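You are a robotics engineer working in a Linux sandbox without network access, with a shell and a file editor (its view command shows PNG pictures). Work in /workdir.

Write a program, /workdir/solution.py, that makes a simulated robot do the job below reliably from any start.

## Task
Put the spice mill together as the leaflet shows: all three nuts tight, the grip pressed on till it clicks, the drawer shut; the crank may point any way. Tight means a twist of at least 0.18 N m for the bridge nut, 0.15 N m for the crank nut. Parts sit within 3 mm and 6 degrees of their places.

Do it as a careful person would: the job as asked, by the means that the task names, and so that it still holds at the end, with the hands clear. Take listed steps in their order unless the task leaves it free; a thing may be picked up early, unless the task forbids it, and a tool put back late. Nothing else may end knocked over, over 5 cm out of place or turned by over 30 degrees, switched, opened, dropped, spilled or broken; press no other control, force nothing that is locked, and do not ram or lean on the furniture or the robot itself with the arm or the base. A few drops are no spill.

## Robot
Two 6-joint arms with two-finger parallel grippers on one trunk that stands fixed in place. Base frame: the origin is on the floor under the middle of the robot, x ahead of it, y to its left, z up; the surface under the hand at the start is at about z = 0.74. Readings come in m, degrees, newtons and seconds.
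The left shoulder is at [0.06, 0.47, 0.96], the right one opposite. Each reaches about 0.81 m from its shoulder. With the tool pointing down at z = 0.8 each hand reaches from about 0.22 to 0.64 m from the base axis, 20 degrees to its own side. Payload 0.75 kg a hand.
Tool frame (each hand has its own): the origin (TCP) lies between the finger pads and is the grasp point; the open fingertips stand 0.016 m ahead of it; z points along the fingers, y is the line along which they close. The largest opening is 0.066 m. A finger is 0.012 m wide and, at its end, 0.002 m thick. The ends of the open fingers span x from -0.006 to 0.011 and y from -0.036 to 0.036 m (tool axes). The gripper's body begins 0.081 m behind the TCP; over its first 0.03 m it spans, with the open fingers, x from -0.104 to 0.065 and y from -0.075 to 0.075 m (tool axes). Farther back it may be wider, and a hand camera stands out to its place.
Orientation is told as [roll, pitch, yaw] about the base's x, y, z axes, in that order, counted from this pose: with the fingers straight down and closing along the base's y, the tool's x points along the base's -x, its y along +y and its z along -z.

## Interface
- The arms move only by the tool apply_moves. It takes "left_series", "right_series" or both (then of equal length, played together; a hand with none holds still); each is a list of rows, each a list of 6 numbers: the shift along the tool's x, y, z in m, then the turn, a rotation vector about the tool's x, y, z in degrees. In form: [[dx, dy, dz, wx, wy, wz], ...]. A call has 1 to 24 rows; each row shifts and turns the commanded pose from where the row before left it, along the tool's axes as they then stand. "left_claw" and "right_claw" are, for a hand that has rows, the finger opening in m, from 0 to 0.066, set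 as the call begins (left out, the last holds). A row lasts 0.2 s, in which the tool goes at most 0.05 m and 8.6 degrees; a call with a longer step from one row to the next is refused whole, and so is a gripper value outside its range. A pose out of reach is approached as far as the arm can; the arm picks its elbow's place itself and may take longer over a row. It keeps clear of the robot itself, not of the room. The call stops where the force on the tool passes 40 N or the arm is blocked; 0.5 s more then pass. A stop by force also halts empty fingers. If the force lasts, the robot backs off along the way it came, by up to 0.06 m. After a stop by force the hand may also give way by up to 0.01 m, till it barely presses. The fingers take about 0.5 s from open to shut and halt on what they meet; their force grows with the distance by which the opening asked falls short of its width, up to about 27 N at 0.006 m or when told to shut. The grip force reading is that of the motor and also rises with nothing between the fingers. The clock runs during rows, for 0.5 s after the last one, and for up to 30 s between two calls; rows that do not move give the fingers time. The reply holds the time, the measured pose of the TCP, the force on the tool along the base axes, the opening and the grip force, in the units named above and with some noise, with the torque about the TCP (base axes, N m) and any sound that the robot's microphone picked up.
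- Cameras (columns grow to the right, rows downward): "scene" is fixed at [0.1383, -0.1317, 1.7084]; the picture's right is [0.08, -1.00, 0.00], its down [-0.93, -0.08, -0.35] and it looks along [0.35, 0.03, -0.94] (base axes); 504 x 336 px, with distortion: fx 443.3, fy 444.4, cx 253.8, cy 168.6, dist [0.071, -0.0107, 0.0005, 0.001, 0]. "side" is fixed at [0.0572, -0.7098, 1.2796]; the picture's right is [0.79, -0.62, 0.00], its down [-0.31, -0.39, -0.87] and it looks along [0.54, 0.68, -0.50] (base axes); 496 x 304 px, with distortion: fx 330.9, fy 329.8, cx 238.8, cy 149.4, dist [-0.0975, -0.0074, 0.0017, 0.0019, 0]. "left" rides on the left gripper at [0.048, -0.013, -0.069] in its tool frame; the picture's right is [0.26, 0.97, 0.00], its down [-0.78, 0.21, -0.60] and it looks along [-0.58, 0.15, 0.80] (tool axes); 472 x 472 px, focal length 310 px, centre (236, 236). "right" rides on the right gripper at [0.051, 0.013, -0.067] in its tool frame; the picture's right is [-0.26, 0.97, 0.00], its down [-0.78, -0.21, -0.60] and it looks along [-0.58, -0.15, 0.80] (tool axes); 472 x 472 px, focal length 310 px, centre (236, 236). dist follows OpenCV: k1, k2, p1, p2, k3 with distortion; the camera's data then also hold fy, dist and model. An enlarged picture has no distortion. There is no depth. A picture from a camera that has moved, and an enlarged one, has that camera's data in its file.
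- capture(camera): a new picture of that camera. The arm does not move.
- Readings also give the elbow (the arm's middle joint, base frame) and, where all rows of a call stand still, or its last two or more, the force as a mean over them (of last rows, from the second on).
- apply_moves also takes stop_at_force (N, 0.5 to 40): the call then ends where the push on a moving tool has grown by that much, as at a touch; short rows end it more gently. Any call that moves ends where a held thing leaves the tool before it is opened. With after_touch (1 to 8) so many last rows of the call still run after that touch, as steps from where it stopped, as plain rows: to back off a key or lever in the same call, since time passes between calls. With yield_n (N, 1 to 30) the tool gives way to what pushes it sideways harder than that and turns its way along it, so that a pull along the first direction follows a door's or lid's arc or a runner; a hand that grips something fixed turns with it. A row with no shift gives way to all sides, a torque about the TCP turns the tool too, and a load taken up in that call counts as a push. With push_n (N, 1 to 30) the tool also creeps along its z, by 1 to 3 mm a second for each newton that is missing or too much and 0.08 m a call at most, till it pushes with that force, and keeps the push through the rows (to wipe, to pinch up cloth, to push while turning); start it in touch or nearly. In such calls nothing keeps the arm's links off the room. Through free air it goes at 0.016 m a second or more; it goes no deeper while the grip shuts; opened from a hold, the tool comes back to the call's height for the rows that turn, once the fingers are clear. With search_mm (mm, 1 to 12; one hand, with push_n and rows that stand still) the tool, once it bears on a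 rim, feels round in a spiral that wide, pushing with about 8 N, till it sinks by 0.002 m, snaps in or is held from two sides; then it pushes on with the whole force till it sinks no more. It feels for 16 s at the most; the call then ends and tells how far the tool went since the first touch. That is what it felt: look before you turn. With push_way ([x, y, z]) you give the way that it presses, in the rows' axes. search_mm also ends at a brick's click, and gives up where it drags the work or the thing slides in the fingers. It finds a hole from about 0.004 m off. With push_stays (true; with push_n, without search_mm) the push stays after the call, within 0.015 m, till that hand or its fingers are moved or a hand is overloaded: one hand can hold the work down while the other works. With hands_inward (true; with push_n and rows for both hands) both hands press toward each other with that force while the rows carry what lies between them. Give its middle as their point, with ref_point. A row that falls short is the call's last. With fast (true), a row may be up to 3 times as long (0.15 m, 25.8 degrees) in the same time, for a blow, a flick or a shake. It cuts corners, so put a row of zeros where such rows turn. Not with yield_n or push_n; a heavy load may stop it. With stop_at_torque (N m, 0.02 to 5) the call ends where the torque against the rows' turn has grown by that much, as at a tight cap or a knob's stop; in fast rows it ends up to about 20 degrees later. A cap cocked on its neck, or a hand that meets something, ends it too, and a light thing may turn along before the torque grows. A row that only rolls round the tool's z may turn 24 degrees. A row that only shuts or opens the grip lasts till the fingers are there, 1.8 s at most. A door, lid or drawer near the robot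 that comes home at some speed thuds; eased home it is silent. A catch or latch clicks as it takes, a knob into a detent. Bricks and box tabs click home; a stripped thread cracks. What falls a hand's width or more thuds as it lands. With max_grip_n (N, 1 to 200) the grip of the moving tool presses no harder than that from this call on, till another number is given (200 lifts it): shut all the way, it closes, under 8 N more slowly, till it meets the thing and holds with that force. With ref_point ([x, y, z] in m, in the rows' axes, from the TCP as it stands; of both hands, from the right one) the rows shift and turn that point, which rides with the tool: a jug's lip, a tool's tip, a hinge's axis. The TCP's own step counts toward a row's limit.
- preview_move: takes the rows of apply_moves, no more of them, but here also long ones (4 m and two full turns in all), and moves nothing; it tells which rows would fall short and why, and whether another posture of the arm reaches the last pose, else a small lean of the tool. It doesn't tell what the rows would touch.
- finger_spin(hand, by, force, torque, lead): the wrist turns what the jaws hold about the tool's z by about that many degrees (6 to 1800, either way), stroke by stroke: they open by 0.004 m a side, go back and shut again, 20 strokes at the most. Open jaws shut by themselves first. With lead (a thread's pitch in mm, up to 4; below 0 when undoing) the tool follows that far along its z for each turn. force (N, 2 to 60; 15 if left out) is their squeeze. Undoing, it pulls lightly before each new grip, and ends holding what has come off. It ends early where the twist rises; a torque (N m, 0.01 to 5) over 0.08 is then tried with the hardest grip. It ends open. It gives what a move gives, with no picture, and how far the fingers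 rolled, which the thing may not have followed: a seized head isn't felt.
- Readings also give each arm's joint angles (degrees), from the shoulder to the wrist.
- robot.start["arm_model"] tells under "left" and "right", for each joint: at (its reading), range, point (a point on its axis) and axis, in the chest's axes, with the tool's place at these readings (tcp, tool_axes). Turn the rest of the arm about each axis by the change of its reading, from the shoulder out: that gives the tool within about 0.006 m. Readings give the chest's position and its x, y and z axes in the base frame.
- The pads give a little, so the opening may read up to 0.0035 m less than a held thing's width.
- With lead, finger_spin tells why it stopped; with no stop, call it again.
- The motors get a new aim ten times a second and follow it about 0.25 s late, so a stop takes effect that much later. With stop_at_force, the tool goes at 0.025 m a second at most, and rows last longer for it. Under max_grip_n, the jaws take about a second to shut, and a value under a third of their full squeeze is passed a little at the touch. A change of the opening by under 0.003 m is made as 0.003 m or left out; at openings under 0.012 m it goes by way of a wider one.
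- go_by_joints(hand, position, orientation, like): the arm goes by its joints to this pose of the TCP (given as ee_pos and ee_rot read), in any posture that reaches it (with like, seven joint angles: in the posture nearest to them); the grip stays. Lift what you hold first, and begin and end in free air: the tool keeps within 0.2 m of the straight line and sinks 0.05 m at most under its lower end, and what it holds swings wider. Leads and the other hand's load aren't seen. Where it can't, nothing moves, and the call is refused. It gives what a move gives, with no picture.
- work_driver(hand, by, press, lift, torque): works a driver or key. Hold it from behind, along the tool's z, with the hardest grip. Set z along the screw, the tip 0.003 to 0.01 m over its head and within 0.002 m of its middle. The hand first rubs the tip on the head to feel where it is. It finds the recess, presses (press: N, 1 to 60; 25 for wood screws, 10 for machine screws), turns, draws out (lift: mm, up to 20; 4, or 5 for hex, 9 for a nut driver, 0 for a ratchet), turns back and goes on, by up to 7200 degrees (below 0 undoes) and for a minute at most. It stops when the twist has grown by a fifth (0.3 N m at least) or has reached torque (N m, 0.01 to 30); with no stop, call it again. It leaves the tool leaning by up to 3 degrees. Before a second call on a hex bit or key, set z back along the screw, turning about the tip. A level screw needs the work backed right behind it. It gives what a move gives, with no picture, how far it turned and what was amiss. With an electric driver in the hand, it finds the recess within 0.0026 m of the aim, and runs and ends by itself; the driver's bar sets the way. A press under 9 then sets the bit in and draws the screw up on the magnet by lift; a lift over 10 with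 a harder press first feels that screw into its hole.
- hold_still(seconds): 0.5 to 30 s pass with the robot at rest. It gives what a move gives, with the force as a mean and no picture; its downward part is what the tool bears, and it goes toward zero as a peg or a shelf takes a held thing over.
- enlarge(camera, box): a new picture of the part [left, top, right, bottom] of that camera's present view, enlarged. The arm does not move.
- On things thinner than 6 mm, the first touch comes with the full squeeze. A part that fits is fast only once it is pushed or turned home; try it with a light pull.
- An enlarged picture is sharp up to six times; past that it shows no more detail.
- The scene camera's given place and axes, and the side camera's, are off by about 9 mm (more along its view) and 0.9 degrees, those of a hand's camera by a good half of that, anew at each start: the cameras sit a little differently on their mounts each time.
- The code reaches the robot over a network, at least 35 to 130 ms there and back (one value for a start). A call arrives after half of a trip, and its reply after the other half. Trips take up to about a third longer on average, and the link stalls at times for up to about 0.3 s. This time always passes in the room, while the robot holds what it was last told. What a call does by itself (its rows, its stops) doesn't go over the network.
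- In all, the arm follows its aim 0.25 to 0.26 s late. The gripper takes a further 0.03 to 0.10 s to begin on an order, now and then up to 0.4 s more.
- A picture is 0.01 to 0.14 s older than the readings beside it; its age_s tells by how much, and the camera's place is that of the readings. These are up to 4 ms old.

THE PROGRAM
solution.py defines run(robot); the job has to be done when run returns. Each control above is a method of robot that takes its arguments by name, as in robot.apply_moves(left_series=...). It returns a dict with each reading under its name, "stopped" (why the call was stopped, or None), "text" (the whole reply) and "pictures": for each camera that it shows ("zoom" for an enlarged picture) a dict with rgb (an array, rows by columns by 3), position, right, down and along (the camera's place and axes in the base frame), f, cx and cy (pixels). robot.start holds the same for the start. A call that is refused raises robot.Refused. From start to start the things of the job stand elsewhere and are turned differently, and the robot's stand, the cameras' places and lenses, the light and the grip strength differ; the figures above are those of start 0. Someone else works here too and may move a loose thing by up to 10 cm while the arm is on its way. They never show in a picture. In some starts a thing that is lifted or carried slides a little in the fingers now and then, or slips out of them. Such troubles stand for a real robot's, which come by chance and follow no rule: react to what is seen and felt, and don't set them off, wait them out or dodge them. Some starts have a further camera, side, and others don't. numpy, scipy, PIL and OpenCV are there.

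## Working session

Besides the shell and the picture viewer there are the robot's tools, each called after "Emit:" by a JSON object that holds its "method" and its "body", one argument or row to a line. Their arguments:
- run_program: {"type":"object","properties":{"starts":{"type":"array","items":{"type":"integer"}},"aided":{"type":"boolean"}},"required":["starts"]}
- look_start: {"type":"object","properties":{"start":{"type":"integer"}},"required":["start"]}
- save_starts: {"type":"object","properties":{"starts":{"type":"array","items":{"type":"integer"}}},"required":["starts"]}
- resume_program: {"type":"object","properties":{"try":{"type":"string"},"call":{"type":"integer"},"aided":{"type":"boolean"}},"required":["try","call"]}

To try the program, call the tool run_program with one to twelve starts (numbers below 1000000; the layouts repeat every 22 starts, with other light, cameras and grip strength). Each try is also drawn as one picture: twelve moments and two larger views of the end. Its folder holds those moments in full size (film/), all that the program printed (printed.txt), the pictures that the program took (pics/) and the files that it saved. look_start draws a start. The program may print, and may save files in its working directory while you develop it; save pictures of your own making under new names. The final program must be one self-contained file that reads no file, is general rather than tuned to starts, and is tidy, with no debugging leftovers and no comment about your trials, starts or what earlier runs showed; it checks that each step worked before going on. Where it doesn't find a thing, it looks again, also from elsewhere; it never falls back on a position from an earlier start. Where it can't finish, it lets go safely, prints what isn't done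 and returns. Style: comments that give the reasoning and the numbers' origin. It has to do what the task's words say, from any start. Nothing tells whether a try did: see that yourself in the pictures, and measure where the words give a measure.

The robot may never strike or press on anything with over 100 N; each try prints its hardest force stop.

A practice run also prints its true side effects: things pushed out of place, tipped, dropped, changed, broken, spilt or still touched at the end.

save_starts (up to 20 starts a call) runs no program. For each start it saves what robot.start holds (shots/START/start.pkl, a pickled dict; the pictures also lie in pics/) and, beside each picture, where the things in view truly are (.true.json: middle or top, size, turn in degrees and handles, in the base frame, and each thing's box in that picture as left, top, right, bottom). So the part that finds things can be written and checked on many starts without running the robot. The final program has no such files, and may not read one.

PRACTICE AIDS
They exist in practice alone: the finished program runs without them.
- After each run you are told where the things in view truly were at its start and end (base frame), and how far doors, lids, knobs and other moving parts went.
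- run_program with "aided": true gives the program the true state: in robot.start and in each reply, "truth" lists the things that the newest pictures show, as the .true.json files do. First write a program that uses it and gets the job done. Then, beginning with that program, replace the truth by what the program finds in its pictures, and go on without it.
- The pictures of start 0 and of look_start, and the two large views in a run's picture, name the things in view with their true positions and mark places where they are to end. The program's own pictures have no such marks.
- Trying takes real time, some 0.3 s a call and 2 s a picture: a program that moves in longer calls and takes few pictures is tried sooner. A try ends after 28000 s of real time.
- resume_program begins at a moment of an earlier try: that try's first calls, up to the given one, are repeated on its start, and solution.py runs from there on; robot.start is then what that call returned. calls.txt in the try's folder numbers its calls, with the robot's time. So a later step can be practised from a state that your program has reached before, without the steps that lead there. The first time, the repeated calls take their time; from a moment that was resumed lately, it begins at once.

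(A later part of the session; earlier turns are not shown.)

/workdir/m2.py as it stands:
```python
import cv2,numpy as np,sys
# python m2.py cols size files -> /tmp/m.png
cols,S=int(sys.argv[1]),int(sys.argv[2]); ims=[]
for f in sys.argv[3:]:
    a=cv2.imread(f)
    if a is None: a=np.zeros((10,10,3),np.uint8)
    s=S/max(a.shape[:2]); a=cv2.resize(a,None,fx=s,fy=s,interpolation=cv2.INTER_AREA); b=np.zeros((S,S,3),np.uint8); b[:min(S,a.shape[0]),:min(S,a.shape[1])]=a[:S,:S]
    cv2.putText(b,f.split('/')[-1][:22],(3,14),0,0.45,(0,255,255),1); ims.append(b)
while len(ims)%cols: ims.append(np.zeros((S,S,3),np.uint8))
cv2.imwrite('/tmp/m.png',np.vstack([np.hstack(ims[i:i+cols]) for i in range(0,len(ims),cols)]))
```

```bash
cd /workdir; cat src/10_shapes.py src/40_plan.py
```

```text
# ---------------------------------------------------------------------------------------------------------------
# Shapes.  The sizes were measured by fitting these models to close pictures from several sides.
# ---------------------------------------------------------------------------------------------------------------

def circle(r, n=40, centre=(0, 0)):
    a = np.arange(n) * 2 * np.pi / n
    return np.c_[centre[0] + r * np.cos(a), centre[1] + r * np.sin(a)]


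def oblong(x0, x1, y0, y1, r=0, n=4):
    """A rectangle with corners of radius r."""
    if r == 0:
        return np.array([[x1, y1], [x0, y1], [x0, y0], [x1, y0]], float)
    centres = ((x1 - r, y1 - r), (x0 + r, y1 - r), (x0 + r, y0 + r), (x1 - r, y0 + r))
    arcs = [np.radians(90 * k + np.linspace(0, 90, n + 1)) for k in range(4)]
    return np.vstack([np.c_[x + r * np.cos(a), y + r * np.sin(a)] for (x, y), a in zip(centres, arcs)])


def star(outer, inner, n=48):
    """An outline with six lobes."""
    a = np.arange(n) * 2 * np.pi / n
    r = (outer + inner) / 2 + (outer - inner) / 2 * np.cos(6 * a)
    return np.c_[r * np.cos(a), r * np.sin(a)]


def level(outline, z):
    return np.c_[outline, np.full(len(outline), z)]


def prism(outline, z0, z1):
    middle = np.tile(outline.mean(0), (len(outline), 1))
    return np.array([level(middle, z0), level(outline, z0), level(outline, z1), level(middle, z1)])


def lathe(profile, n=40, centre=(0, 0)):
    return np.array([level(circle(r, n, centre), z) for r, z in profile])


class Shape:
    """A surface of lofts (stacks of outlines), with rims: further outlines that are seen from above."""

    def __init__(self, lofts, rims=()):
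        points, quads, edges, sides = [], [], [], []
        n_points = n_quads = 0
        for loft in lofts:
            k, n, _ = loft.shape
            i = n_points + np.arange(k * n).reshape(k, n)
            j = np.roll(i, -1, 1)
            face = n_quads + np.arange((k - 1) * n).reshape(k - 1, n)
            points.append(loft.reshape(-1, 3))
            quads.append(np.stack([i[:-1], j[:-1], j[1:], i[1:]], -1).reshape(-1, 4))
            edges += [np.stack(pair, -1).reshape(-1, 2) for pair in ((i[1:-1], j[1:-1]), (i[:-1], i[1:]))]
            sides += [np.stack(pair, -1).reshape(-1, 2)
                      for pair in ((face[:-1], face[1:]), (np.roll(face, 1, 1), face))]
            n_points += k * n
            n_quads += face.size
        quads = np.vstack(quads)
        corner = np.vstack(points)[quads]
        normal = np.cross(corner[:, 2] - corner[:, 0], corner[:, 3] - corner[:, 1])
        normal /= norm(normal, axis=1)[:, None] + 1e-12
        normals = [normal[np.vstack(sides)]]
        # A bend of over 50 degrees shows as a line even where both of its faces are seen.
        sharp = [(normals[0][:, 0] * normals[0][:, 1]).sum(1) < 0.65]
        for rim in rims:
            i = n_points + np.arange(len(rim))
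            points.append(rim)
            edges.append(np.c_[i, np.roll(i, -1)])
            normals.append(np.tile([0, 0, 1.0], (len(rim), 2, 1)))
            sharp.append(np.ones(len(rim), bool))
            n_points += len(rim)
        self.points, self.edges = np.vstack(points), np.vstack(edges)
        self.normals, self.sharp = np.vstack(normals), np.concatenate(sharp)
        self.triangles = np.vstack([quads[:, [0, 1, 2]], quads[:, [0, 2, 3]]])
        self.middle = (self.points.min(0) + self.points.max(0)) / 2
        self.radius = norm(self.points - self.middle, axis=1).max()


PORCH, TOP, STUD_Y, STUD_TIP, RECESS = 7.5, 74, 48, 130, 58     # heights on the mill, and its studs
PIN = 70        # from the crank's hub to its pin


def mill_shape(porch=True):
    lofts = [prism(oblong(-48, 48, -60, 60, 6), 58, TOP), prism(oblong(-42, 42, -46, 46), 42, 58),
             prism(oblong(-42, 42, 30, 46), PORCH, 42), prism(oblong(-42, 42, -46, -30), PORCH, 42)]
    if porch:
        lofts.append(prism(oblong(-84, 56, -66, 66, 6), 0, PORCH))
    rims = [level(circle(21.5), TOP)]
    for side in (-1, 1):
        stud = (0, side * STUD_Y)
        lofts.append(prism(circle(6.1, 6, stud), TOP, TOP + 4.2))
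        lofts.append(lathe([(3, TOP + 4.2), (3, STUD_TIP - 1), (2.1, STUD_TIP), (0, STUD_TIP)], 24, stud))
        rims.append(level(circle(3.5, 24, (-72, side * 56.2)), PORCH + 0.5))
    return Shape(lofts, rims)


def drawer_shape():
    """The origin is under the middle of the box; the knob is toward -x."""
    outer, inner = oblong(-30.3, 34.1, -29, 29), oblong(-30.3, 30.1, -25, 25)
    box = np.array([level(outer * 0, 0), level(outer, 0), level(outer, 30.3), level(inner, 30.3), level(inner, 4.5),
                    level(inner * 0, 4.5)])
    knob = lathe([(4.5, 0), (4.5, 7.9), (6.1, 8.2), (8.6, 10.5), (8.6, 15.6), (6, 19.2), (0, 19.2)], 24)
    return Shape([box, prism(oblong(-36, -30.3, -29, 29), 0, 32), apply(shift(-36, 0, 16.9) @ turn(1, -90), knob)])


def finger_shapes(grow=0.0):
    """Both fingers when shut, in the tool's frame: wedges that taper to the tip."""
    g = grow
    tip = np.array([[5.6 + g, -g], [5.6 + g, 0.2 + g], [-4.8 - g, 0.2 + g], [-4.8 - g, -g]])
    root = np.array([[15.3 + g, 5 - g if g else 24.7], [15.3 + g, 24.8 + g], [-22.8 - g, 14 + g], [-22.8 - g, 5 - g]])
    loft = np.array([level(root, -35), level(tip, 16 + g), level(np.tile(tip.mean(0), (4, 1)), 16 + g)])
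    return Shape([loft]), Shape([(loft * [1, -1, 1])[:, ::-1]])


HOPPER_PROFILE = [(27, 0), (26.7, 5), (24.9, 10), (26.7, 13), (28.4, 16), (30.4, 20), (31.7, 24), (33.1, 28), (34, 34)]

# A part's origin is at the foot of its axis as it stands in the mill; the spindle's is under its cone.
SHAPES = {
    'mill': mill_shape(),
    'block': Shape([prism(oblong(-35, 35, -35, 35, 6), 0, 18)]),
    'drawer': drawer_shape(),
    'spindle': Shape([lathe([(0, -11), (3.5, -11), (3.5, 0), (13.1, 0), (13.1, 2.1), (5, 20.2), (5, 86.2),
                             (2.9, 86.2), (2.9, 105.3), (2.5, 105.7), (0, 105.7)], 32)]),
    'ring': Shape([lathe([(15, 0), (19.8, 0), (21, 1.5), (21, 26), (16.8, 26), (14, 8), (15, 0)])]),
    'hopper': Shape([lathe([(21.5, 10), (21.5, 0), *HOPPER_PROFILE, (31.4, 34), (26, 20), (21.5, 10)], 48)]),
    'bridge': Shape([prism(oblong(-60, 60, -12, 12, 11, 6), 0, 14)],
                    [level(circle(r, 24, (x, 0)), 14) for r, x in ((3.7, -STUD_Y), (5.5, 0), (3.7, STUD_Y))]),
    'nut': Shape([lathe([(0, 0), (6.5, 0), (6.5, 5.5), (12.2, 5.5), (12.9, 6.4), (12.9, 14.7), (12.2, 16), (0, 16)])],
                 [level(circle(3.85, 24), 16)]),
    'crank': Shape([prism(circle(11), 0, 11.7), prism(oblong(8, 79, -7, 7, 6.9, 6), 0, 9.7),
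                    lathe([(3.5, 9.7), (3.5, 24), (2.3, 25.2), (0, 25.2)], 24, (PIN, 0))],
                   [level(circle(3.3, 24), 11.7)]),
    'cap': Shape([prism(circle(7), 0, 4), np.array([level(star(*r), z) for r, z in (
        ((0, 0), 4), ((13.07, 11.2), 4), ((13.07, 11.2), 15), ((10.06, 8.63), 18), ((0, 0), 18))])]),
    'grip': Shape([lathe([(0, 0), (8, 0), (8.5, 6), (12.5, 17), (13.5, 22), (13, 27), (10, 31), (5, 33),
                          (0, 33)], 32)]),
    'leaflet': Shape([prism(oblong(0, 1, -210, 210), 9, 309)]),
}
TOWER = mill_shape(porch=False)
FINGERS, FINGER_MASKS = finger_shapes(), finger_shapes(0.8)
# ---------------------------------------------------------------------------------------------------------------
# Room: what the hand must keep clear of, and the grasps
# ---------------------------------------------------------------------------------------------------------------

def post(r, z0, z1, x=0, y=0):
    return x - r, x + r, y - r, y + r, z0, z1, r


# Boxes (x0, x1, y0, y1, z0, z1, radius of the upright edges) that enclose each thing.
SOLIDS = {
    'mill': [(-84, 56, -66, 66, 0, PORCH, 6), (-42, 42, -46, 46, 0, TOP, 0), (-48, 48, -60, 60, 58, TOP, 6),
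             *(post(r, TOP, z, y=y) for y in (-STUD_Y, STUD_Y) for r, z in ((3, STUD_TIP), (6, TOP + 4)))],
    'block': [(-35, 35, -35, 35, 0, 18, 6)],
    'drawer': [(-36, 34, -29, 29, 0, 32, 0), (-55, -36, -9, 9, 8, 26, 3)],
    'spindle': [post(13, 0, 10), post(5, -11, 106)],
    'ring': [post(21, 0, 26)],
    'hopper': [post(34, 17, 34), post(29, 0, 17)],
    'bridge': [(-60, 60, -12, 12, 0, 14, 11)],
    'nut': [post(13, 0, 16)],
    'crank': [post(11, 0, 11.5), (0, 79, -7, 7, 0, 9.5, 6), post(3.5, 0, 25, x=PIN)],
    'cap': [post(13, 0, 18)],
    'grip': [post(13.5, 9, 33), post(10, 0, 9)],
    'leaflet': [(-3, 100, -213, 213, 0, 312, 0)],
    'patch': [post(60, 0, 10)],
    'lane': [(-143, -84, -34, 34, 0, 40, 5)],
    'assembly': [post(34, TOP, 108), (-13, 13, -61, 61, 108, 138, 11), post(13, 108, 174)],
    'hand': [(-14, 11, -23, 23, -2, 16, 3), (-24, 17, -39, 39, -35, -2, 10), (-32, 32, -42, 42, -81, -35, 10),
             (-24, 24, -76, 76, -107, -80, 0), (24, 66, -24, 24, -92, -66, 0), (-36, 36, -34, 34, -240, -107, 10),
             (-110, -34, -34, 34, -152, -103, 0)],      # one that stays at the mill, in its tool's frame
    'stand': [(-300, 203, -700, 700, 780, 836, 0)],       # the plate that carries the arms, in the base frame
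}


def grid(x0, x1, y0, y1, z0, z1, step):
    """Points on the faces of a box."""
    axes = [np.linspace(a, b, int((b - a) / step) + 2) for a, b in ((x0, x1), (y0, y1), (z0, z1))]
    points = np.stack(np.meshgrid(*axes), -1).reshape(-1, 3)
    return points[((points == (x0, y0, z0)) | (points == (x1, y1, z1))).any(1)]


def finger_points():
    """Points on the finger at +y when shut; its sections are (z, x0, x1, y0, y1)."""
    sections = np.array([(-81, -25, 25, 5, 26), (-55, -32, 32, 5, 27), (-35, -23, 16, 4, 25), (16, -5, 6, 0, 2)])
    rows = [[np.interp(z, sections[:, 0], column) for column in sections.T[1:]] + [z, z]
            for z in np.linspace(-81, 16, 17)]
    return np.unique(np.vstack([grid(*row, 7) for row in rows]), axis=0)


FINGER_POINTS = finger_points()
# The fingers' rail, the hand's camera, the wrist, and the large camera mount.
HAND_POINTS = np.vstack([grid(-24, 24, -76, 76, -107, -80, 10), grid(25, 66, -24, 24, -92, -66, 10),
                         grid(-34, 34, -28, 28, -215, -107, 14), grid(-110, -34, -34, 34, -152, -103, 14)])


LOOSE = ('drawer', 'block', 'hopper', 'bridge', 'crank', 'ring', 'nut', 'nut', 'cap', 'grip', 'spindle')


class Thing:
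    def __init__(self, kind, M, askew=False):
        self.kind, self.pose, self.shape, self.loose = kind, M, SHAPES.get(kind), kind in LOOSE
        self.askew = askew      # it leans on something, or lies on it
        self.sure = True        # that it is there, and of the side on which it lies

    @property
    def middle(self):
        return apply(self.pose, self.shape.middle)

    def slide_to(self, M):
        """Takes place and heading from a fit, whose height and tilt only hold the camera's errors."""
        middle = shift(*self.shape.middle)
        self.pose = moved(self.pose @ middle, gap(self.pose @ middle, M @ middle) * (1, 1, 0, 0, 0, 1)) @ inv(middle)


class Room:
    """The table and some things on it."""

    def __init__(self, things):
        self.boxes = []
        for thing in things:
            for *bounds, r in SOLIDS[thing.kind]:
                low, high = np.array(bounds[::2], float), np.array(bounds[1::2], float)
                self.boxes.append((inv(thing.pose @ shift(*(low + high) / 2)), (high - low) / 2 - (r, r, 0), r))

    def __add__(self, other):
        both = Room([])
        both.boxes = self.boxes + other.boxes
        return both

    def distance(self, points, limit=30.0):
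        """The least distance from some points to the things, up to a limit."""
        middle = (points.min(0) + points.max(0)) / 2
        radius = norm(points - middle, axis=1).max()
        for frame, half, r in self.boxes:
            if norm(np.maximum(abs(apply(frame, middle)) - half, 0)) - r - radius < limit:
                d = abs(apply(frame, points)) - half
                flat = np.hypot(*np.maximum(d[:, :2], 0).T) + np.minimum(d[:, :2].max(1), 0) - r
                both = np.hypot(np.maximum(flat, 0), np.maximum(d[:, 2], 0)) + np.minimum(np.maximum(flat, d[:, 2]), 0)
                limit = min(limit, both.min())
        return limit

    def clearance(self, P, opening):
        """How near the hand comes to anything.  Only the fingertips are let near the table."""
        finger = FINGER_POINTS + (0, opening / 2, 0)
        fingers, hand = apply(P, np.vstack([finger, finger * (1, -1, 1)])), apply(P, HAND_POINTS)
        return min(self.distance(fingers), self.distance(hand) - 2, hand[:, 2].min() - 2, 8 * fingers[:, 2].min())

    def widest(self, poses, least):
        """The widest opening that leaves the hand room at some poses; the wider it is, the more its camera sees."""
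        return next((w for w in range(OPEN, least, -5) if all(self.clearance(P, w) > 8 for P in poses)), least)


class Grasp:
    """The tool's pose on a part, the part's width there, the opening to come with, and how little it is liked."""

    def __init__(self, M, width, opening, cost):
        self.pose, self.width, self.opening, self.cost = M, width, opening, cost


PAD = 9         # how far ahead of the TCP the fingers bear on a part: they taper, and meet it near their tips
TILTS = (10, 20, 30, 38, 45, 52)


def pinch(point, azimuth, tilt, width, cost=0.0, spare=16, back=0.0):
    M = lean(point, azimuth, tilt) @ shift(z=-PAD - back)
    return Grasp(M, width, min(width + spare, OPEN), cost + abs(tilt - 25) / 30)


def grasps_for(kind):
    """The grasps by which a part can be fitted."""
    if kind == 'drawer':
        return [pinch((-18, 0, 18), azimuth, tilt, 58) for azimuth in (0, 180) for tilt in TILTS]
    if kind == 'spindle':
        # Should it have fallen over, it is taken near its cone, where it lies highest, and with the very fingertips.
        return ([pinch((0, 0, z), 0, tilt, 10, (z - 50) / 30, 24) for z in (50, 66, 80) for tilt in TILTS]
                + [pinch((0, 0, z), 0, tilt, 10, 1.5, 24, 2.5) for z in (38, 50) for tilt in (45, 52, 60, 68)])
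    if kind == 'ring':
        return [pinch((0, 0, 21), 0, tilt, 42, spare=14) for tilt in TILTS]
    if kind == 'hopper':
        # Wider than the jaws open, it is taken by its wall, which flares by 14 degrees near the rim.
        return [Grasp(shift(0, side * 31.6, 29) @ turn(0, -side * 14) @ lean((0, 0, 0), 0, tilt) @ shift(z=-PAD - 1),
                      3, 22, tilt / 30) for side in (1, -1) for tilt in (0, *TILTS)]
    if kind == 'bridge':
        # Held by one end, it turns in the fingers before a touch can be felt.
        return [pinch((x, 0, 12), 0, tilt, 24, (x / 18) ** 2) for x in (0, -8, -14, -22, -30, -40) for tilt in TILTS]
    if kind in ('nut', 'cap'):
        return [pinch((0, 0, 11), 0, tilt, 26) for tilt in TILTS]
    if kind == 'crank':
        # Taken by its arm, it turns in the fingers as soon as the hub touches anything.
        return [pinch((x, 0, 10.5), azimuth, tilt, 14 if x else 22, 1.5 if x else 0)
                for x, azimuth in ((0, 0), (0, 180), (20, 0), (26, 180)) for tilt in TILTS]
    # The grip lies on its side, so the fingers come at it from any angle to its axis.
    return [pinch((0, 0, 22.5), 0, tilt, 27, abs(abs(tilt) - 55) / 60 - abs(tilt - 25) / 30 + 0.5 * (tilt < 0))
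            for tilt in (-100, -85, -70, -55, -45, -35, -26, 40, 50, 60, 70, 80, 90, 100, 110, 120, 127)]


# Lines along which the jaws can close on a part that is only to be moved: a point, its axes (y is the line),
# the width, how little it is liked, and how far the fingers may tilt from the part's z axis.
ACROSS, ALONG, UPRIGHT = np.eye(4), turn(2, 90), turn(0, 90)
PINCHES = {
    'drawer': [((-18, 0, 16), ACROSS, 58, 0.3, 180), ((12, 0, 16), ACROSS, 58, 0.5, 180),
               ((-49, 0, 17), ACROSS, 17, 1.5, 180), ((-10, 0, 16), UPRIGHT, 31, 1, 180),
               *(((0, y, 24), ACROSS, 4, 1, 45) for y in (-27, 27)), ((32, 0, 24), ALONG, 4, 1.2, 30)],
    'spindle': [((0, 0, z), ACROSS, 10, 0.3, 150) for z in (32, 55, 78)],
    'ring': [((0, 0, 13), ACROSS, 42, 0.3, 180)],
    'hopper': [((0, 0, 8), ACROSS, 52, 0.5, -70)],          # by its foot, and then only from beside or below
    'bridge': [((x, 0, 7), axes, width, 0.3 + abs(x) / 45, 180)
               for x in (0, -25, -48, 25) for axes, width in ((ACROSS, 24), (UPRIGHT, 14))],
    'nut': [((0, 0, 10.5), ACROSS, 26, 0.3, 180)],
    'cap': [((0, 0, 10.5), turn(2, a), 26, 0.3, 180) for a in (0, 30)],
    'crank': [*(((x, 0, 5), ACROSS, 14, 0.3 + abs(x - 30) / 40, 180) for x in (22, 40, 56)),
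              ((35, 0, 5), UPRIGHT, 10, 0.5, 180), *(((0, 0, 6), turn(2, a), 22, 1.2, 70) for a in (0, 25, -25))],
    # The grip's head is nearly a ball; taken askew, it turns between the closing jaws.
    'grip': [((0, 0, 22), ACROSS, 27, 0.3, 180), ((0, 0, 10), ACROSS, 20, 1.5, 180), ((0, 0, 17), UPRIGHT, 33, 1.5, 0),
             *(((0, 0, 21), turn(0, a), 29, 0.3 + a / 35, 180) for a in (20, 40))],
}


def rough_grasps(kind):
    """The grasps by which a part can be moved, however it lies.  Some are shallow, to stay off the table."""
    grasps = grasps_for(kind)
    for point, axes, width, cost, limit in PINCHES[kind]:
        for tilt in range(-180, 180, 12):
            for azimuth, back in ((0, 0), (180, 0), (0, 4.5), (180, 4.5)):
                if abs(tilt) <= limit or 0 < -limit <= abs(tilt):
                    M = shift(*point) @ axes @ lean((0, 0, 0), azimuth, tilt) @ shift(z=-PAD - back)
                    grasps.append(Grasp(M, width, min(width + 12, OPEN), cost + back / 9))
    return grasps
```

```bash
cd /workdir; ls runs/055_start145 | head; grep -n -i "left the tool\|slip\|thud" runs/055_start145/calls.txt | head; sed -n 1,5p runs/055_start145/calls.txt | cut -c1-300; wc -l runs/055_start145/calls.txt
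```

```text
calls.txt
film
film.png
pics
printed.txt
solution.py
1 4.4 s apply_moves
2 7.5 s apply_moves
3 7.6 s enlarge
4 7.7 s enlarge
5 7.8 s enlarge
2620 runs/055_start145/calls.txt
```

```bash
cd /workdir; cat runs/055_start145/calls.txt | awk '{print $1,$2,$4}' | awk '{if($3!=p){printf "\n%s %s %s", $1,$2,$3; n=1} else {printf "."}; p=$3}' | tail -n +560 | head -150 | tr '\n' ';' | cut -c1-5000; ls runs/055_start145/pics | wc -l; ls runs/055_start145/film
```

```text
1626 3089.8 apply_moves.;1628 3091.3 capture;1629 3097.5 apply_moves...;1633 3104.0 capture;1634 3115.1 apply_moves;1635 3115.1 capture;1636 3123.9 apply_moves;1637 3123.9 capture;1638 3133.0 apply_moves;1639 3133.1 capture;1640 3139.0 apply_moves;1641 3139.0 capture;1642 3147.0 apply_moves.;1644 3150.7 capture..;1647 3154.9 apply_moves..;1650 3160.7 capture..;1653 3166.3 apply_moves;1654 3166.4 enlarge................;1671 3179.7 apply_moves.;1673 3182.0 capture;1674 3191.4 apply_moves;1675 3191.6 capture;1676 3200.2 apply_moves;1677 3200.3 capture;1678 3209.8 apply_moves;1679 3209.9 capture;1680 3214.8 apply_moves.;1682 3216.2 capture;1683 3222.5 apply_moves...;1687 3228.8 capture;1688 3240.1 apply_moves;1689 3240.2 capture;1690 3248.8 apply_moves;1691 3248.9 capture;1692 3258.2 apply_moves;1693 3258.3 capture;1694 3264.2 apply_moves;1695 3264.3 capture;1696 3272.8 apply_moves;1697 3272.9 enlarge...............;1713 3286.4 apply_moves.;1715 3288.7 capture;1716 3300.7 apply_moves;1717 3300.8 capture;1718 3309.4 apply_moves;1719 3309.5 capture;1720 3318.8 apply_moves;1721 3318.9 capture;1722 3325.9 apply_moves.;1724 3327.3 capture;1725 3335.1 apply_moves...;1729 3341.3 capture;1730 3351.7 apply_moves;1731 3351.8 capture;1732 3360.1 apply_moves;1733 3360.1 capture;1734 3369.8 apply_moves;1735 3369.9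 capture;1736 3375.4 apply_moves;1737 3375.5 capture;1738 3383.8 apply_moves.;1740 3387.5 capture..;1743 3391.7 apply_moves..;1746 3397.6 capture..;1749 3403.1 apply_moves;1750 3403.2 enlarge................;1767 3417.7 apply_moves.;1769 3419.9 capture;1770 3432.0 apply_moves;1771 3432.0 capture;1772 3440.7 apply_moves;1773 3440.7 capture;1774 3449.6 apply_moves;1775 3449.7 capture;1776 3454.4 apply_moves.;1778 3455.8 capture;1779 3463.7 apply_moves...;1783 3470.0 capture;1784 3480.7 apply_moves;1785 3480.8 capture;1786 3488.3 apply_moves;1787 3488.4 capture;1788 3497.8 apply_moves;1789 3497.8 capture;1790 3503.7 apply_moves;1791 3503.8 capture;1792 3512.2 apply_moves;1793 3512.3 enlarge...............;1809 3525.8 apply_moves.;1811 3528.1 capture;1812 3539.9 apply_moves;1813 3540.0 capture;1814 3548.6 apply_moves;1815 3548.7 capture;1816 3559.5 apply_moves;1817 3559.6 capture;1818 3564.5 apply_moves.;1820 3566.0 capture;1821 3572.7 apply_moves...;1825 3579.2 capture;1826 3590.0 apply_moves;1827 3590.1 capture;1828 3598.8 apply_moves;1829 3598.9 capture;1830 3608.9 apply_moves;1831 3609.0 capture;1832 3614.8 apply_moves;1833 3614.9 capture;1834 3623.1 apply_moves.;1836 3626.8 capture..;1839 3631.1 apply_moves..;1842 3636.7 capture..;1845 3642.3 apply_moves;1846 3642.3 enlarge................;1863 3656.2 apply_moves.;1865 3658.4 capture;1866 3667.7 apply_moves;1867 3667.7 capture;1868 3674.4 apply_moves;1869 3674.5 capture;1870 3683.3 apply_moves;1871 3683.4 capture;1872 3688.2 apply_moves.;1874 3689.6 capture;1875 3698.6 apply_moves...;1879 3704.9 capture;1880 3715.3 apply_moves;1881 3715.4 capture;1882 3723.9 apply_moves;1883 3724.0 capture;1884 3732.9 apply_moves;1885 3733.0 capture;1886 3740.5 apply_moves;1887 3740.7 capture;1888 3749.1 apply_moves;1889 3749.2 enlarge...............;1905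 3759.1 apply_moves.;1907 3761.5 capture;1908 3772.5 apply_moves;1909 3772.6 capture;1910 3780.9 apply_moves;1911 3781.0 capture;1912 3790.3 apply_moves;1913 3790.4 capture;1914 3797.6 apply_moves.;1916 3799.1 capture;1917 3805.4 apply_moves...;1921 3811.7 capture;1922 3822.2 apply_moves;1923 3822.3 capture;
2358
00_0s.png
01_100s.png
02_255s.png
03_485s.png
04_825s.png
05_1264s.png
06_1956s.png
07_2543s.png
08_3133s.png
09_3668s.png
10_4523s.png
11_5552s.png
```

View /workdir/runs/055_start145/film.png

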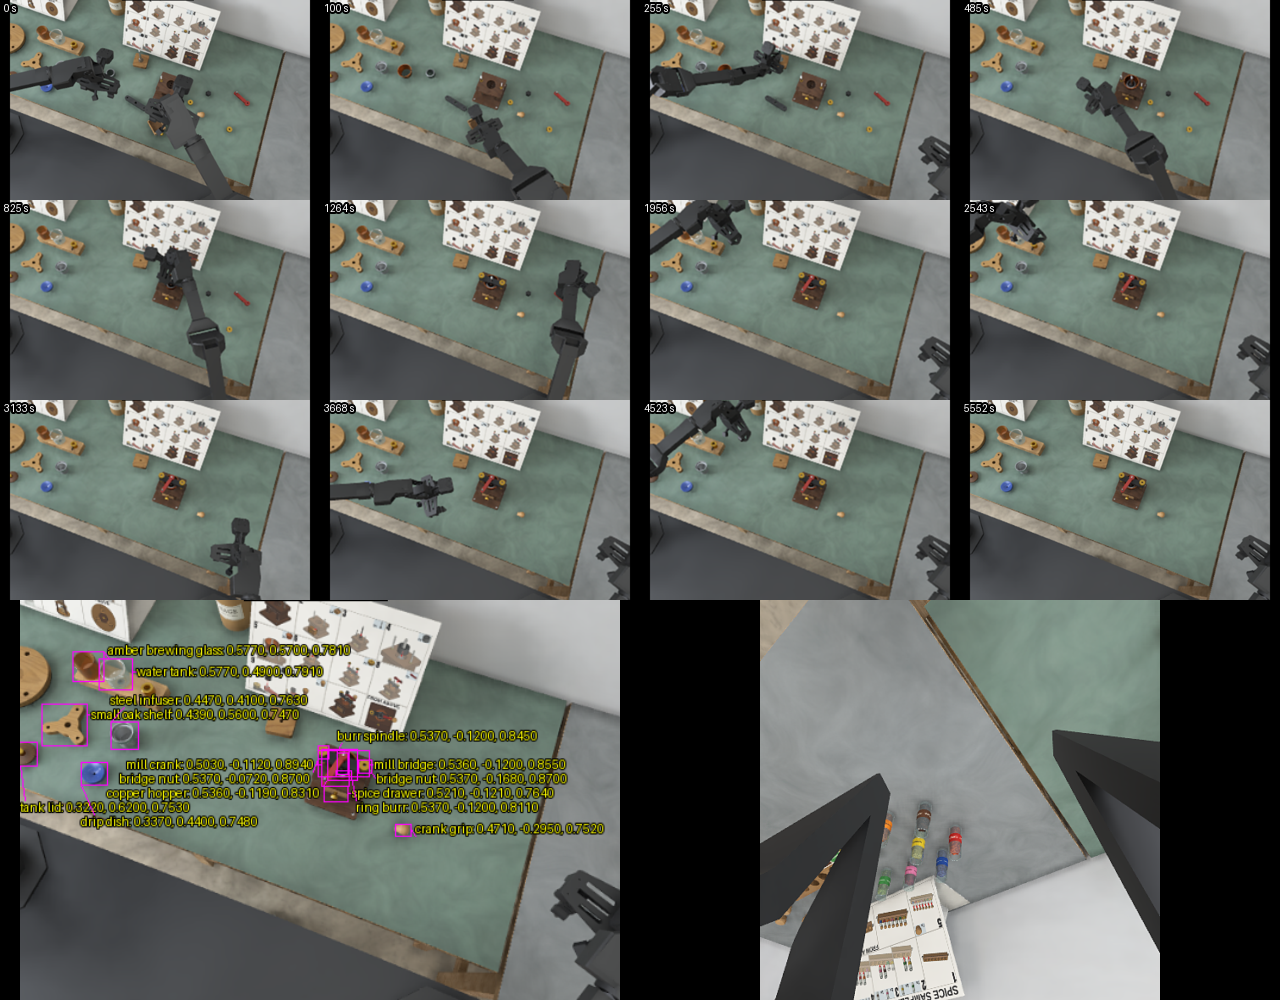

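```bash
cd /workdir; awk '$2>1290 && $2<1480' runs/055_start145/calls.txt | awk '{printf "%s:%s:%s ", $1,$2,substr($4,1,3)}'; echo; python - <<'E'
import re
n=0
for l in open('/workdir/runs/055_start145/calls.txt'):
    a=l.split()
    if a[3] in('capture','enlarge'):
        n+=1
        if 1290<float(a[1])<1480: print(a[0],a[1],n,end='; ')
E
ls runs/055_start145/pics | sed -n '1,6p'; sed -n 1,60p dev/hooks.py
```

```text
887:1290.7:app 888:1291.9:app 889:1292.7:app 890:1293.4:app 891:1293.5:cap 892:1293.7:enl 893:1295.1:app 894:1295.9:app 895:1296.9:app 896:1298.0:app 897:1299.0:app 898:1300.2:app 899:1301.4:app 900:1302.6:app 901:1303.8:app 902:1304.9:app 903:1305.0:enl 904:1307.2:app 905:1309.8:app 906:1309.9:cap 907:1314.6:app 908:1314.7:enl 909:1319.7:app 910:1320.7:app 911:1320.8:enl 912:1322.5:app 913:1322.6:enl 914:1323.9:app 915:1324.8:app 916:1325.6:app 917:1326.6:app 918:1327.6:app 919:1328.6:app 920:1329.3:app 921:1330.9:app 922:1332.3:app 923:1333.3:app 924:1334.5:app 925:1335.3:app 926:1336.5:app 927:1337.9:app 928:1339.3:app 929:1340.8:app 930:1341.8:app 931:1341.8:enl 932:1346.0:app 933:1349.2:app 934:1351.4:app 935:1354.4:app 936:1355.7:app 937:1356.9:app 938:1357.0:cap 939:1358.3:app 940:1359.5:app 941:1360.7:app 942:1361.8:app 943:1363.0:app 944:1364.0:app 945:1365.0:app 946:1366.5:app 947:1368.3:app 948:1371.2:app 949:1373.8:app 950:1376.4:app 951:1377.6:app 952:1379.0:app 953:1380.4:app 954:1381.8:app 955:1382.7:app 956:1383.9:app 957:1385.2:app 958:1390.6:app 959:1392.8:app 960:1393.8:app 961:1393.9:enl 962:1394.0:enl 963:1394.0:enl 964:1394.1:enl 965:1394.2:enl 966:1394.3:enl 967:1394.3:enl 968:1394.4:enl 969:1394.5:enl 970:1394.5:enl 971:1394.6:enl 972:1394.7:enl 973:1394.8:enl 974:1394.9:enl 975:1395.0:enl 976:1395.0:enl 977:1407.9:app 978:1410.1:app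 979:1410.1:cap 980:1421.4:app 981:1421.5:cap 982:1430.3:app 983:1430.4:cap 984:1440.3:app 985:1440.4:cap 986:1445.4:app 987:1446.8:app 988:1446.9:cap 989:1453.3:app 990:1456.4:app 991:1458.4:app 992:1459.8:app 993:1459.8:cap 994:1471.6:app 995:1471.6:cap 
891 1293.5 152; 892 1293.7 153; 903 1305.0 154; 906 1309.9 155; 908 1314.7 156; 911 1320.8 157; 913 1322.6 158; 931 1341.8 159; 938 1357.0 160; 961 1393.9 161; 962 1394.0 162; 963 1394.0 163; 964 1394.1 164; 965 1394.2 165; 966 1394.3 166; 967 1394.3 167; 968 1394.4 168; 969 1394.5 169; 970 1394.5 170; 971 1394.6 171; 972 1394.7 172; 973 1394.8 173; 974 1394.9 174; 975 1395.0 175; 976 1395.0 176; 979 1410.1 177; 981 1421.5 178; 983 1430.4 179; 985 1440.4 180; 988 1446.9 181; 993 1459.8 182; 995 1471.6 183; 000_left.json
000_left.png
000_right.json
000_right.png
000_scene.json
000_scene.png
# ======== dev hooks ========
import pickle, os, sys, json, time
np.set_printoptions(precision=2,suppress=True,linewidth=200)
NAMES={'spice drawer':'drawer','burr spindle':'spindle','ring burr':'ring','copper hopper':'hopper','mill bridge':'bridge','mill crank':'crank','bridge nut':'nut','crank nut':'cap','crank grip':'grip','spindle block':'block'}
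class Rec:
    """counts calls, keeps a log of the moves"""
    def __init__(s,robot,n=0): s.r=robot; s.start=robot.start; s.Refused=robot.Refused; s.n=n; s.t=0; s.log=open('moves.txt','w')
    def __getattr__(s,name):
        f=getattr(s.r,name)
        def g(**k):
            r=f(**k); s.n+=1; s.t=r.get('t',s.t); s.text=r.get('text','')
            if name not in('capture','enlarge'):
                for side in ('left','right'):
                    if side+'_series' in k or k.get('hand')==side or name=='hold_still':
                        rows=np.array(k.get(side+'_series',[[0]*6])); 
                        print(s.n,r['t'],name[:5],side[0],len(rows),(rows.sum(0)*[1e3,1e3,1e3,1,1,1]).round(1),{a:b for a,b in k.items() if 'series' not in a},'->',r[side+'_ee_pos'],r[side+'_ee_rot'],'F',r[side+'_ft_force'],'T',r[side+'_wrist_torque'],'w',r[side+'_gripper_width'],r[side+'_grasp_force'],extra(r),file=s.log,flush=True)
                if extra(r): print('   !',s.n,str(extra(r))[:150])
            return r
        return g
def extra(r): return {k:v for k,v in r.items() if not k.startswith(('left_','right_','chest')) and k not in('t','text','pictures','truth') and v and 'allow' not in k and 'so far' not in k} or ''
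ROBOT=[None]; NPIC=[0]
def dbg(view,items,tag):
    sc=2 if view.size.max()<600 else 1
    im=cv2.resize(view.rgb[:,:,::-1],None,fx=sc,fy=sc,interpolation=cv2.INTER_CUBIC)
    for shape,M,oth in items:
        P,n=view.outline(shape,M,oth,4)
        if len(P)==0: continue
        u=view.pixels(P); off,w=view.nearest_edges(u,n,2)
        for p,o,k in zip(u,off,w): cv2.circle(im,tuple(np.int32(((p+0.5)*sc-0.5)*8)),7,(0,255,0) if abs(o)<1 and k>0.3 else (255,0,255),-1,cv2.LINE_AA,3)
    cv2.imwrite(f'd{ROBOT[0].n:04d}_{tag}.jpg',im)
KIND={id(s):k for k,s in SHAPES.items()}
_locate=locate
def locate(view,shape,expected,sigma,frame=None,others=(),*a,**k):
    f=_locate(view,shape,expected,sigma,frame,others,*a,**k); tag=KIND.get(id(shape),'x')
    dbg(view,[(shape,f.pose,others)],tag)
    c=shift(*shape.middle) if tag=='mill' else np.eye(4)
    print(f'   see {ROBOT[0].n} {tag} {f.score:.2f} n{f.count} d',gap(expected@c,f.pose@c))
    pickle.dump(dict(rgb=view.rgb,f=view.f,centre=view.centre,camera=view.camera,blockers=[(KIND.get(id(s),'finger%d'%(s is FINGER_MASKS[1])),M) for s,M in view.blockers],expected=expected,found=f.pose,sigma=sigma,frame=frame,others=[(KIND.get(id(s)),M) for s,M in others]),open(f'v{ROBOT[0].n:04d}_{tag}.pkl','wb'))
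    return f
def snap(arm,tag,at=None,size=None):
    v=arm.look(at,size); cv2.imwrite(f's{ROBOT[0].n:04d}_{tag}.jpg',v.rgb[:,:,::-1]); return v
def scene_snap(cell,tag,at=(0,0,100),half=130,cam='scene'):
    lens=cell.robot.start['pictures'][cam] if cam in cell.robot.start['pictures'] else cell.lenses[cam]
    v=View(lens,cell.arms[0].base@camera_pose(lens)); u=v.pixels(np.array(at,float)); h=half*v.f/norm(v.camera[:3,3]-at)
    r=cell.robot.enlarge(camera=cam,box=[int(x) for x in (u[0]-h*1.3,u[1]-h,u[0]+h*1.3,u[1]+h)])
    cv2.imwrite(f's{ROBOT[0].n:04d}_{tag}.jpg',r['pictures']['zoom']['rgb'][:,:,::-1]); return r
def truth(cell,*kinds,near=1e9):
    r=cell.robot.capture(camera='scene'); t=r.get('truth') or []; t=t['things'] if isinstance(t,dict) else t
    for x in t:
        p=apply(cell.truebase,np.array(x['centre'])*1e3)
        if NAMES.get(x['name']) in kinds and norm(p[:2])<near: print('   TRUTH',x['name'],p,'yaw',x['yaw'],{k:v for k,v in x.items() if k not in('name','centre','size','yaw','box','foot_top_z') and v})
class Pk(pickle.Pickler):
    def persistent_id(s,o):
        if isinstance(o,Rec): return 'robot'
        if isinstance(o,Shape): return KIND.get(id(o))
    def reducer_override(s,o):
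        if isinstance(o,type) and globals().get(o.__name__) is o: return (str,('CLS:'+o.__name__,))
        return NotImplemented
def state(o,memo):
    if isinstance(o,Rec): return ('@robot',)
```

```bash
cd /workdir; ls runs/055_start145/pics | grep png | sed -n '158,170p'; cd runs/055_start145/pics; python /workdir/m2.py 3 400 $(ls *.png | sed -n '161,166p'); cat /workdir/src/75_clear.py | sed -n '195,260p'
```

```text
1190_zoom.png
1191_zoom.png
1192_zoom.png
1193_zoom.png
1194_zoom.png
1195_zoom.png
1196_zoom.png
1199_left.png
119_zoom.png
1201_left.png
1203_left.png
1205_left.png
1208_left.png
        if cost == np.inf or len(legs) == 1 or not self.within_reach(thing.kind, thing.pose, self.room(thing)):
            return False
        place = apply(legs[0][1].pose, thing.shape.middle) * (1, 1, 0)
        self.reserved = [Thing('patch', shift(*place))]
        others.sort(key=lambda t: norm(t.middle - place))
        return any(self.put_aside(t) for t in others if norm(t.middle - place) < 90 + t.shape.radius)

    def movable(self):
        """The parts that may be put elsewhere for the time being."""
        return [t for t in self.things if t.loose and t.kind not in ('block', 'spindle')]

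    def stranded(self, limit=3.5):
        """The parts that no hand could take with less effort than limit, once the mill is built up."""
        room = Room([t for t in self.things if not t.loose or t.kind == 'block'] + [Thing('assembly', np.eye(4))])
        # After many setbacks it is better to get on; a part is tried for again when its turn comes.
        return [t for t in self.movable() if self.setbacks < 7 and not self.within_reach(t.kind, t.pose, room, limit)]

    def bring_near(self, arms):
        """Moves or pushes the stranded parts, as far as there is a way to."""
        for thing in self.stranded():
            for _ in range(7):
                if not thing.sure:
                    self.inspect(thing)
                room = self.room(thing, *self.loose('spindle')) + Room([Thing('assembly', np.eye(4))])
                if not ((arms[0].held is None and self.put_aside(thing)) or self.nudge(thing, room, arms)):
                    break
                if thing not in self.stranded():
                    break

    def fetch(self, kind, leave):
        """Gets a part into a hand that can bring it to the mill; gives the hold for that."""
        for arm in self.arms:
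            if arm.held:
                thing, old = arm.held[0], arm.hold
                # After a failure the same grasp gets one more try; more for the spindle, which can't be stood up.
                if thing.kind == kind and old.failures < (4 if kind == 'spindle' else 1):
                    hold = leave(arm, arm.grasp, self.room(thing))
                    old.failures += 1
                    if hold.cost < np.inf:
                        return hold
                self.put_down(arm)
        for n in range(8):
            self.reserved = []
            plans = [(*self.plan(thing, leave), thing) for thing in self.loose(kind)]
            cost, legs, thing = min(plans, key=lambda plan: plan[0])
            if cost == np.inf:
                if not self.make_room(thing, leave):
                    self.free(thing)
                continue
            print('PLAN', thing.kind, *[f'{a.arm.side} {a.cost:.1f} {b.cost:.1f} {a.grasp.pose[:3, 3]} {180 - slant(a.grasp.pose):.0f} {to_vector(b.pose)}' for a, b in legs])  # dbg
            take, hold = legs[-1]
            if len(legs) > 1:
                self.carry(thing, *legs[0])
                take.pose = shift(*(thing.pose - legs[0][1].pose)[:2, 3]) @ take.pose
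            if thing.sure:
                # A part that hardly matches its model in the fingers is probably held some other way up.
                if self.pick(thing, take) > 0.36 - 0.04 * n:
                    return hold
                self.put_down(take.arm)
        raise Trouble(f'no way was found to bring the {kind} to the mill')
```

View /tmp/m.png

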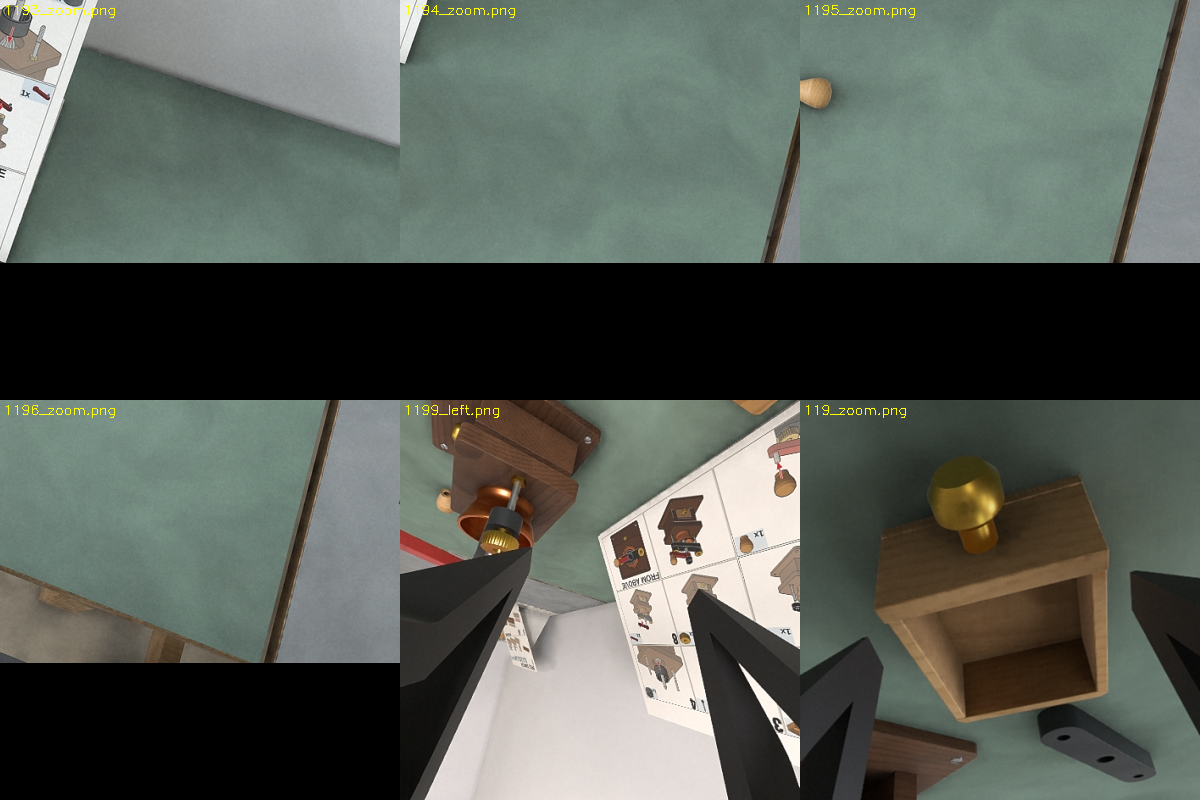

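```bash
cd /workdir/runs/055_start145/pics; ls *.png | sort -n | sed -n '158,168p' | tr '\n' ' '; python /workdir/m2.py 3 400 $(ls *.png | sort -n | sed -n '159,164p')
```

```text
965_zoom.png 968_right.png 970_zoom.png 973_zoom.png 975_zoom.png 994_zoom.png 1001_left.png 1024_zoom.png 1025_zoom.png 1026_zoom.png 1027_zoom.png 
```

View /tmp/m.png

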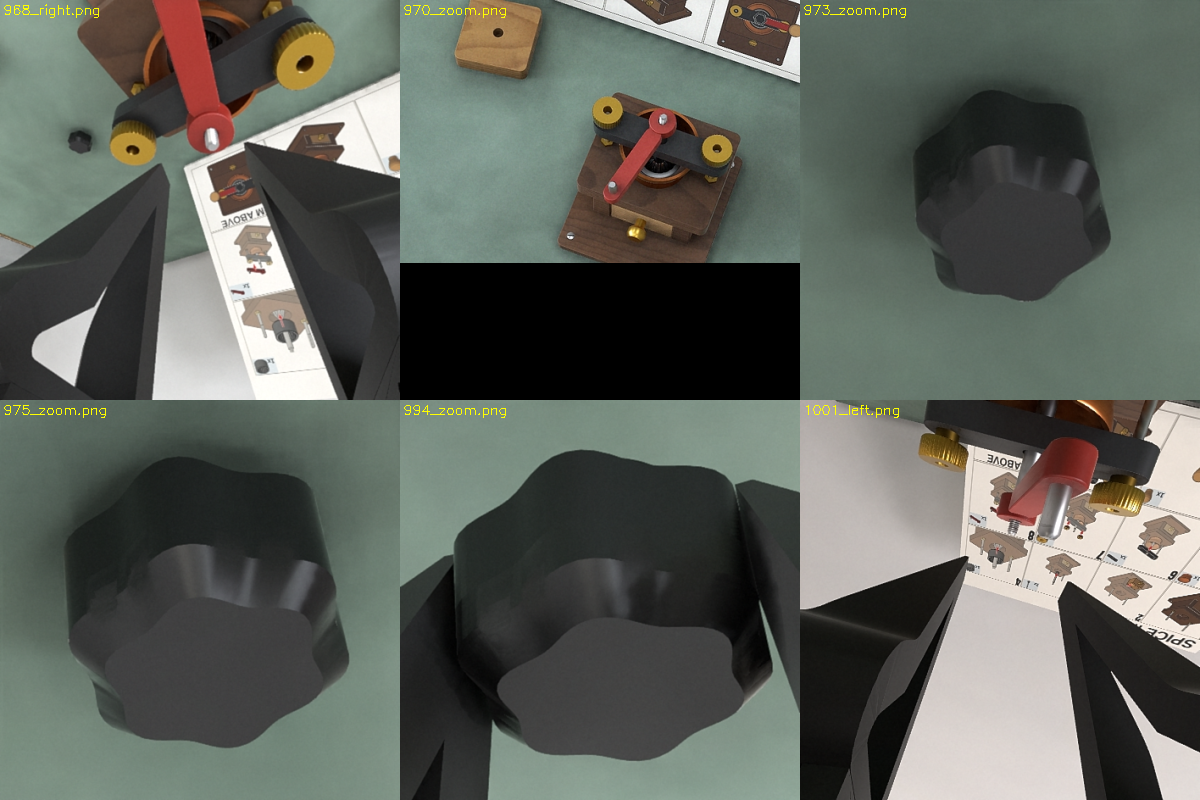

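```bash
cd /workdir/runs/055_start136/pics; L=$(ls *.png | sort -n | awk -F_ '$1>=500 && $1<=760'); echo $L; python /workdir/m2.py 7 230 $(echo $L | tr ' ' '\n' | grep -v zoom | head -35)
```

```text
503_zoom.png 513_zoom.png 515_zoom.png 528_zoom.png 536_right.png 537_zoom.png 539_zoom.png 543_right.png 544_zoom.png 555_zoom.png 556_right.png 557_zoom.png 604_right.png 605_zoom.png 650_zoom.png 657_right.png 658_zoom.png 681_right.png 682_zoom.png 704_right.png 705_zoom.png 728_zoom.png 735_right.png 741_zoom.png 743_zoom.png 756_zoom.png 759_zoom.png
```

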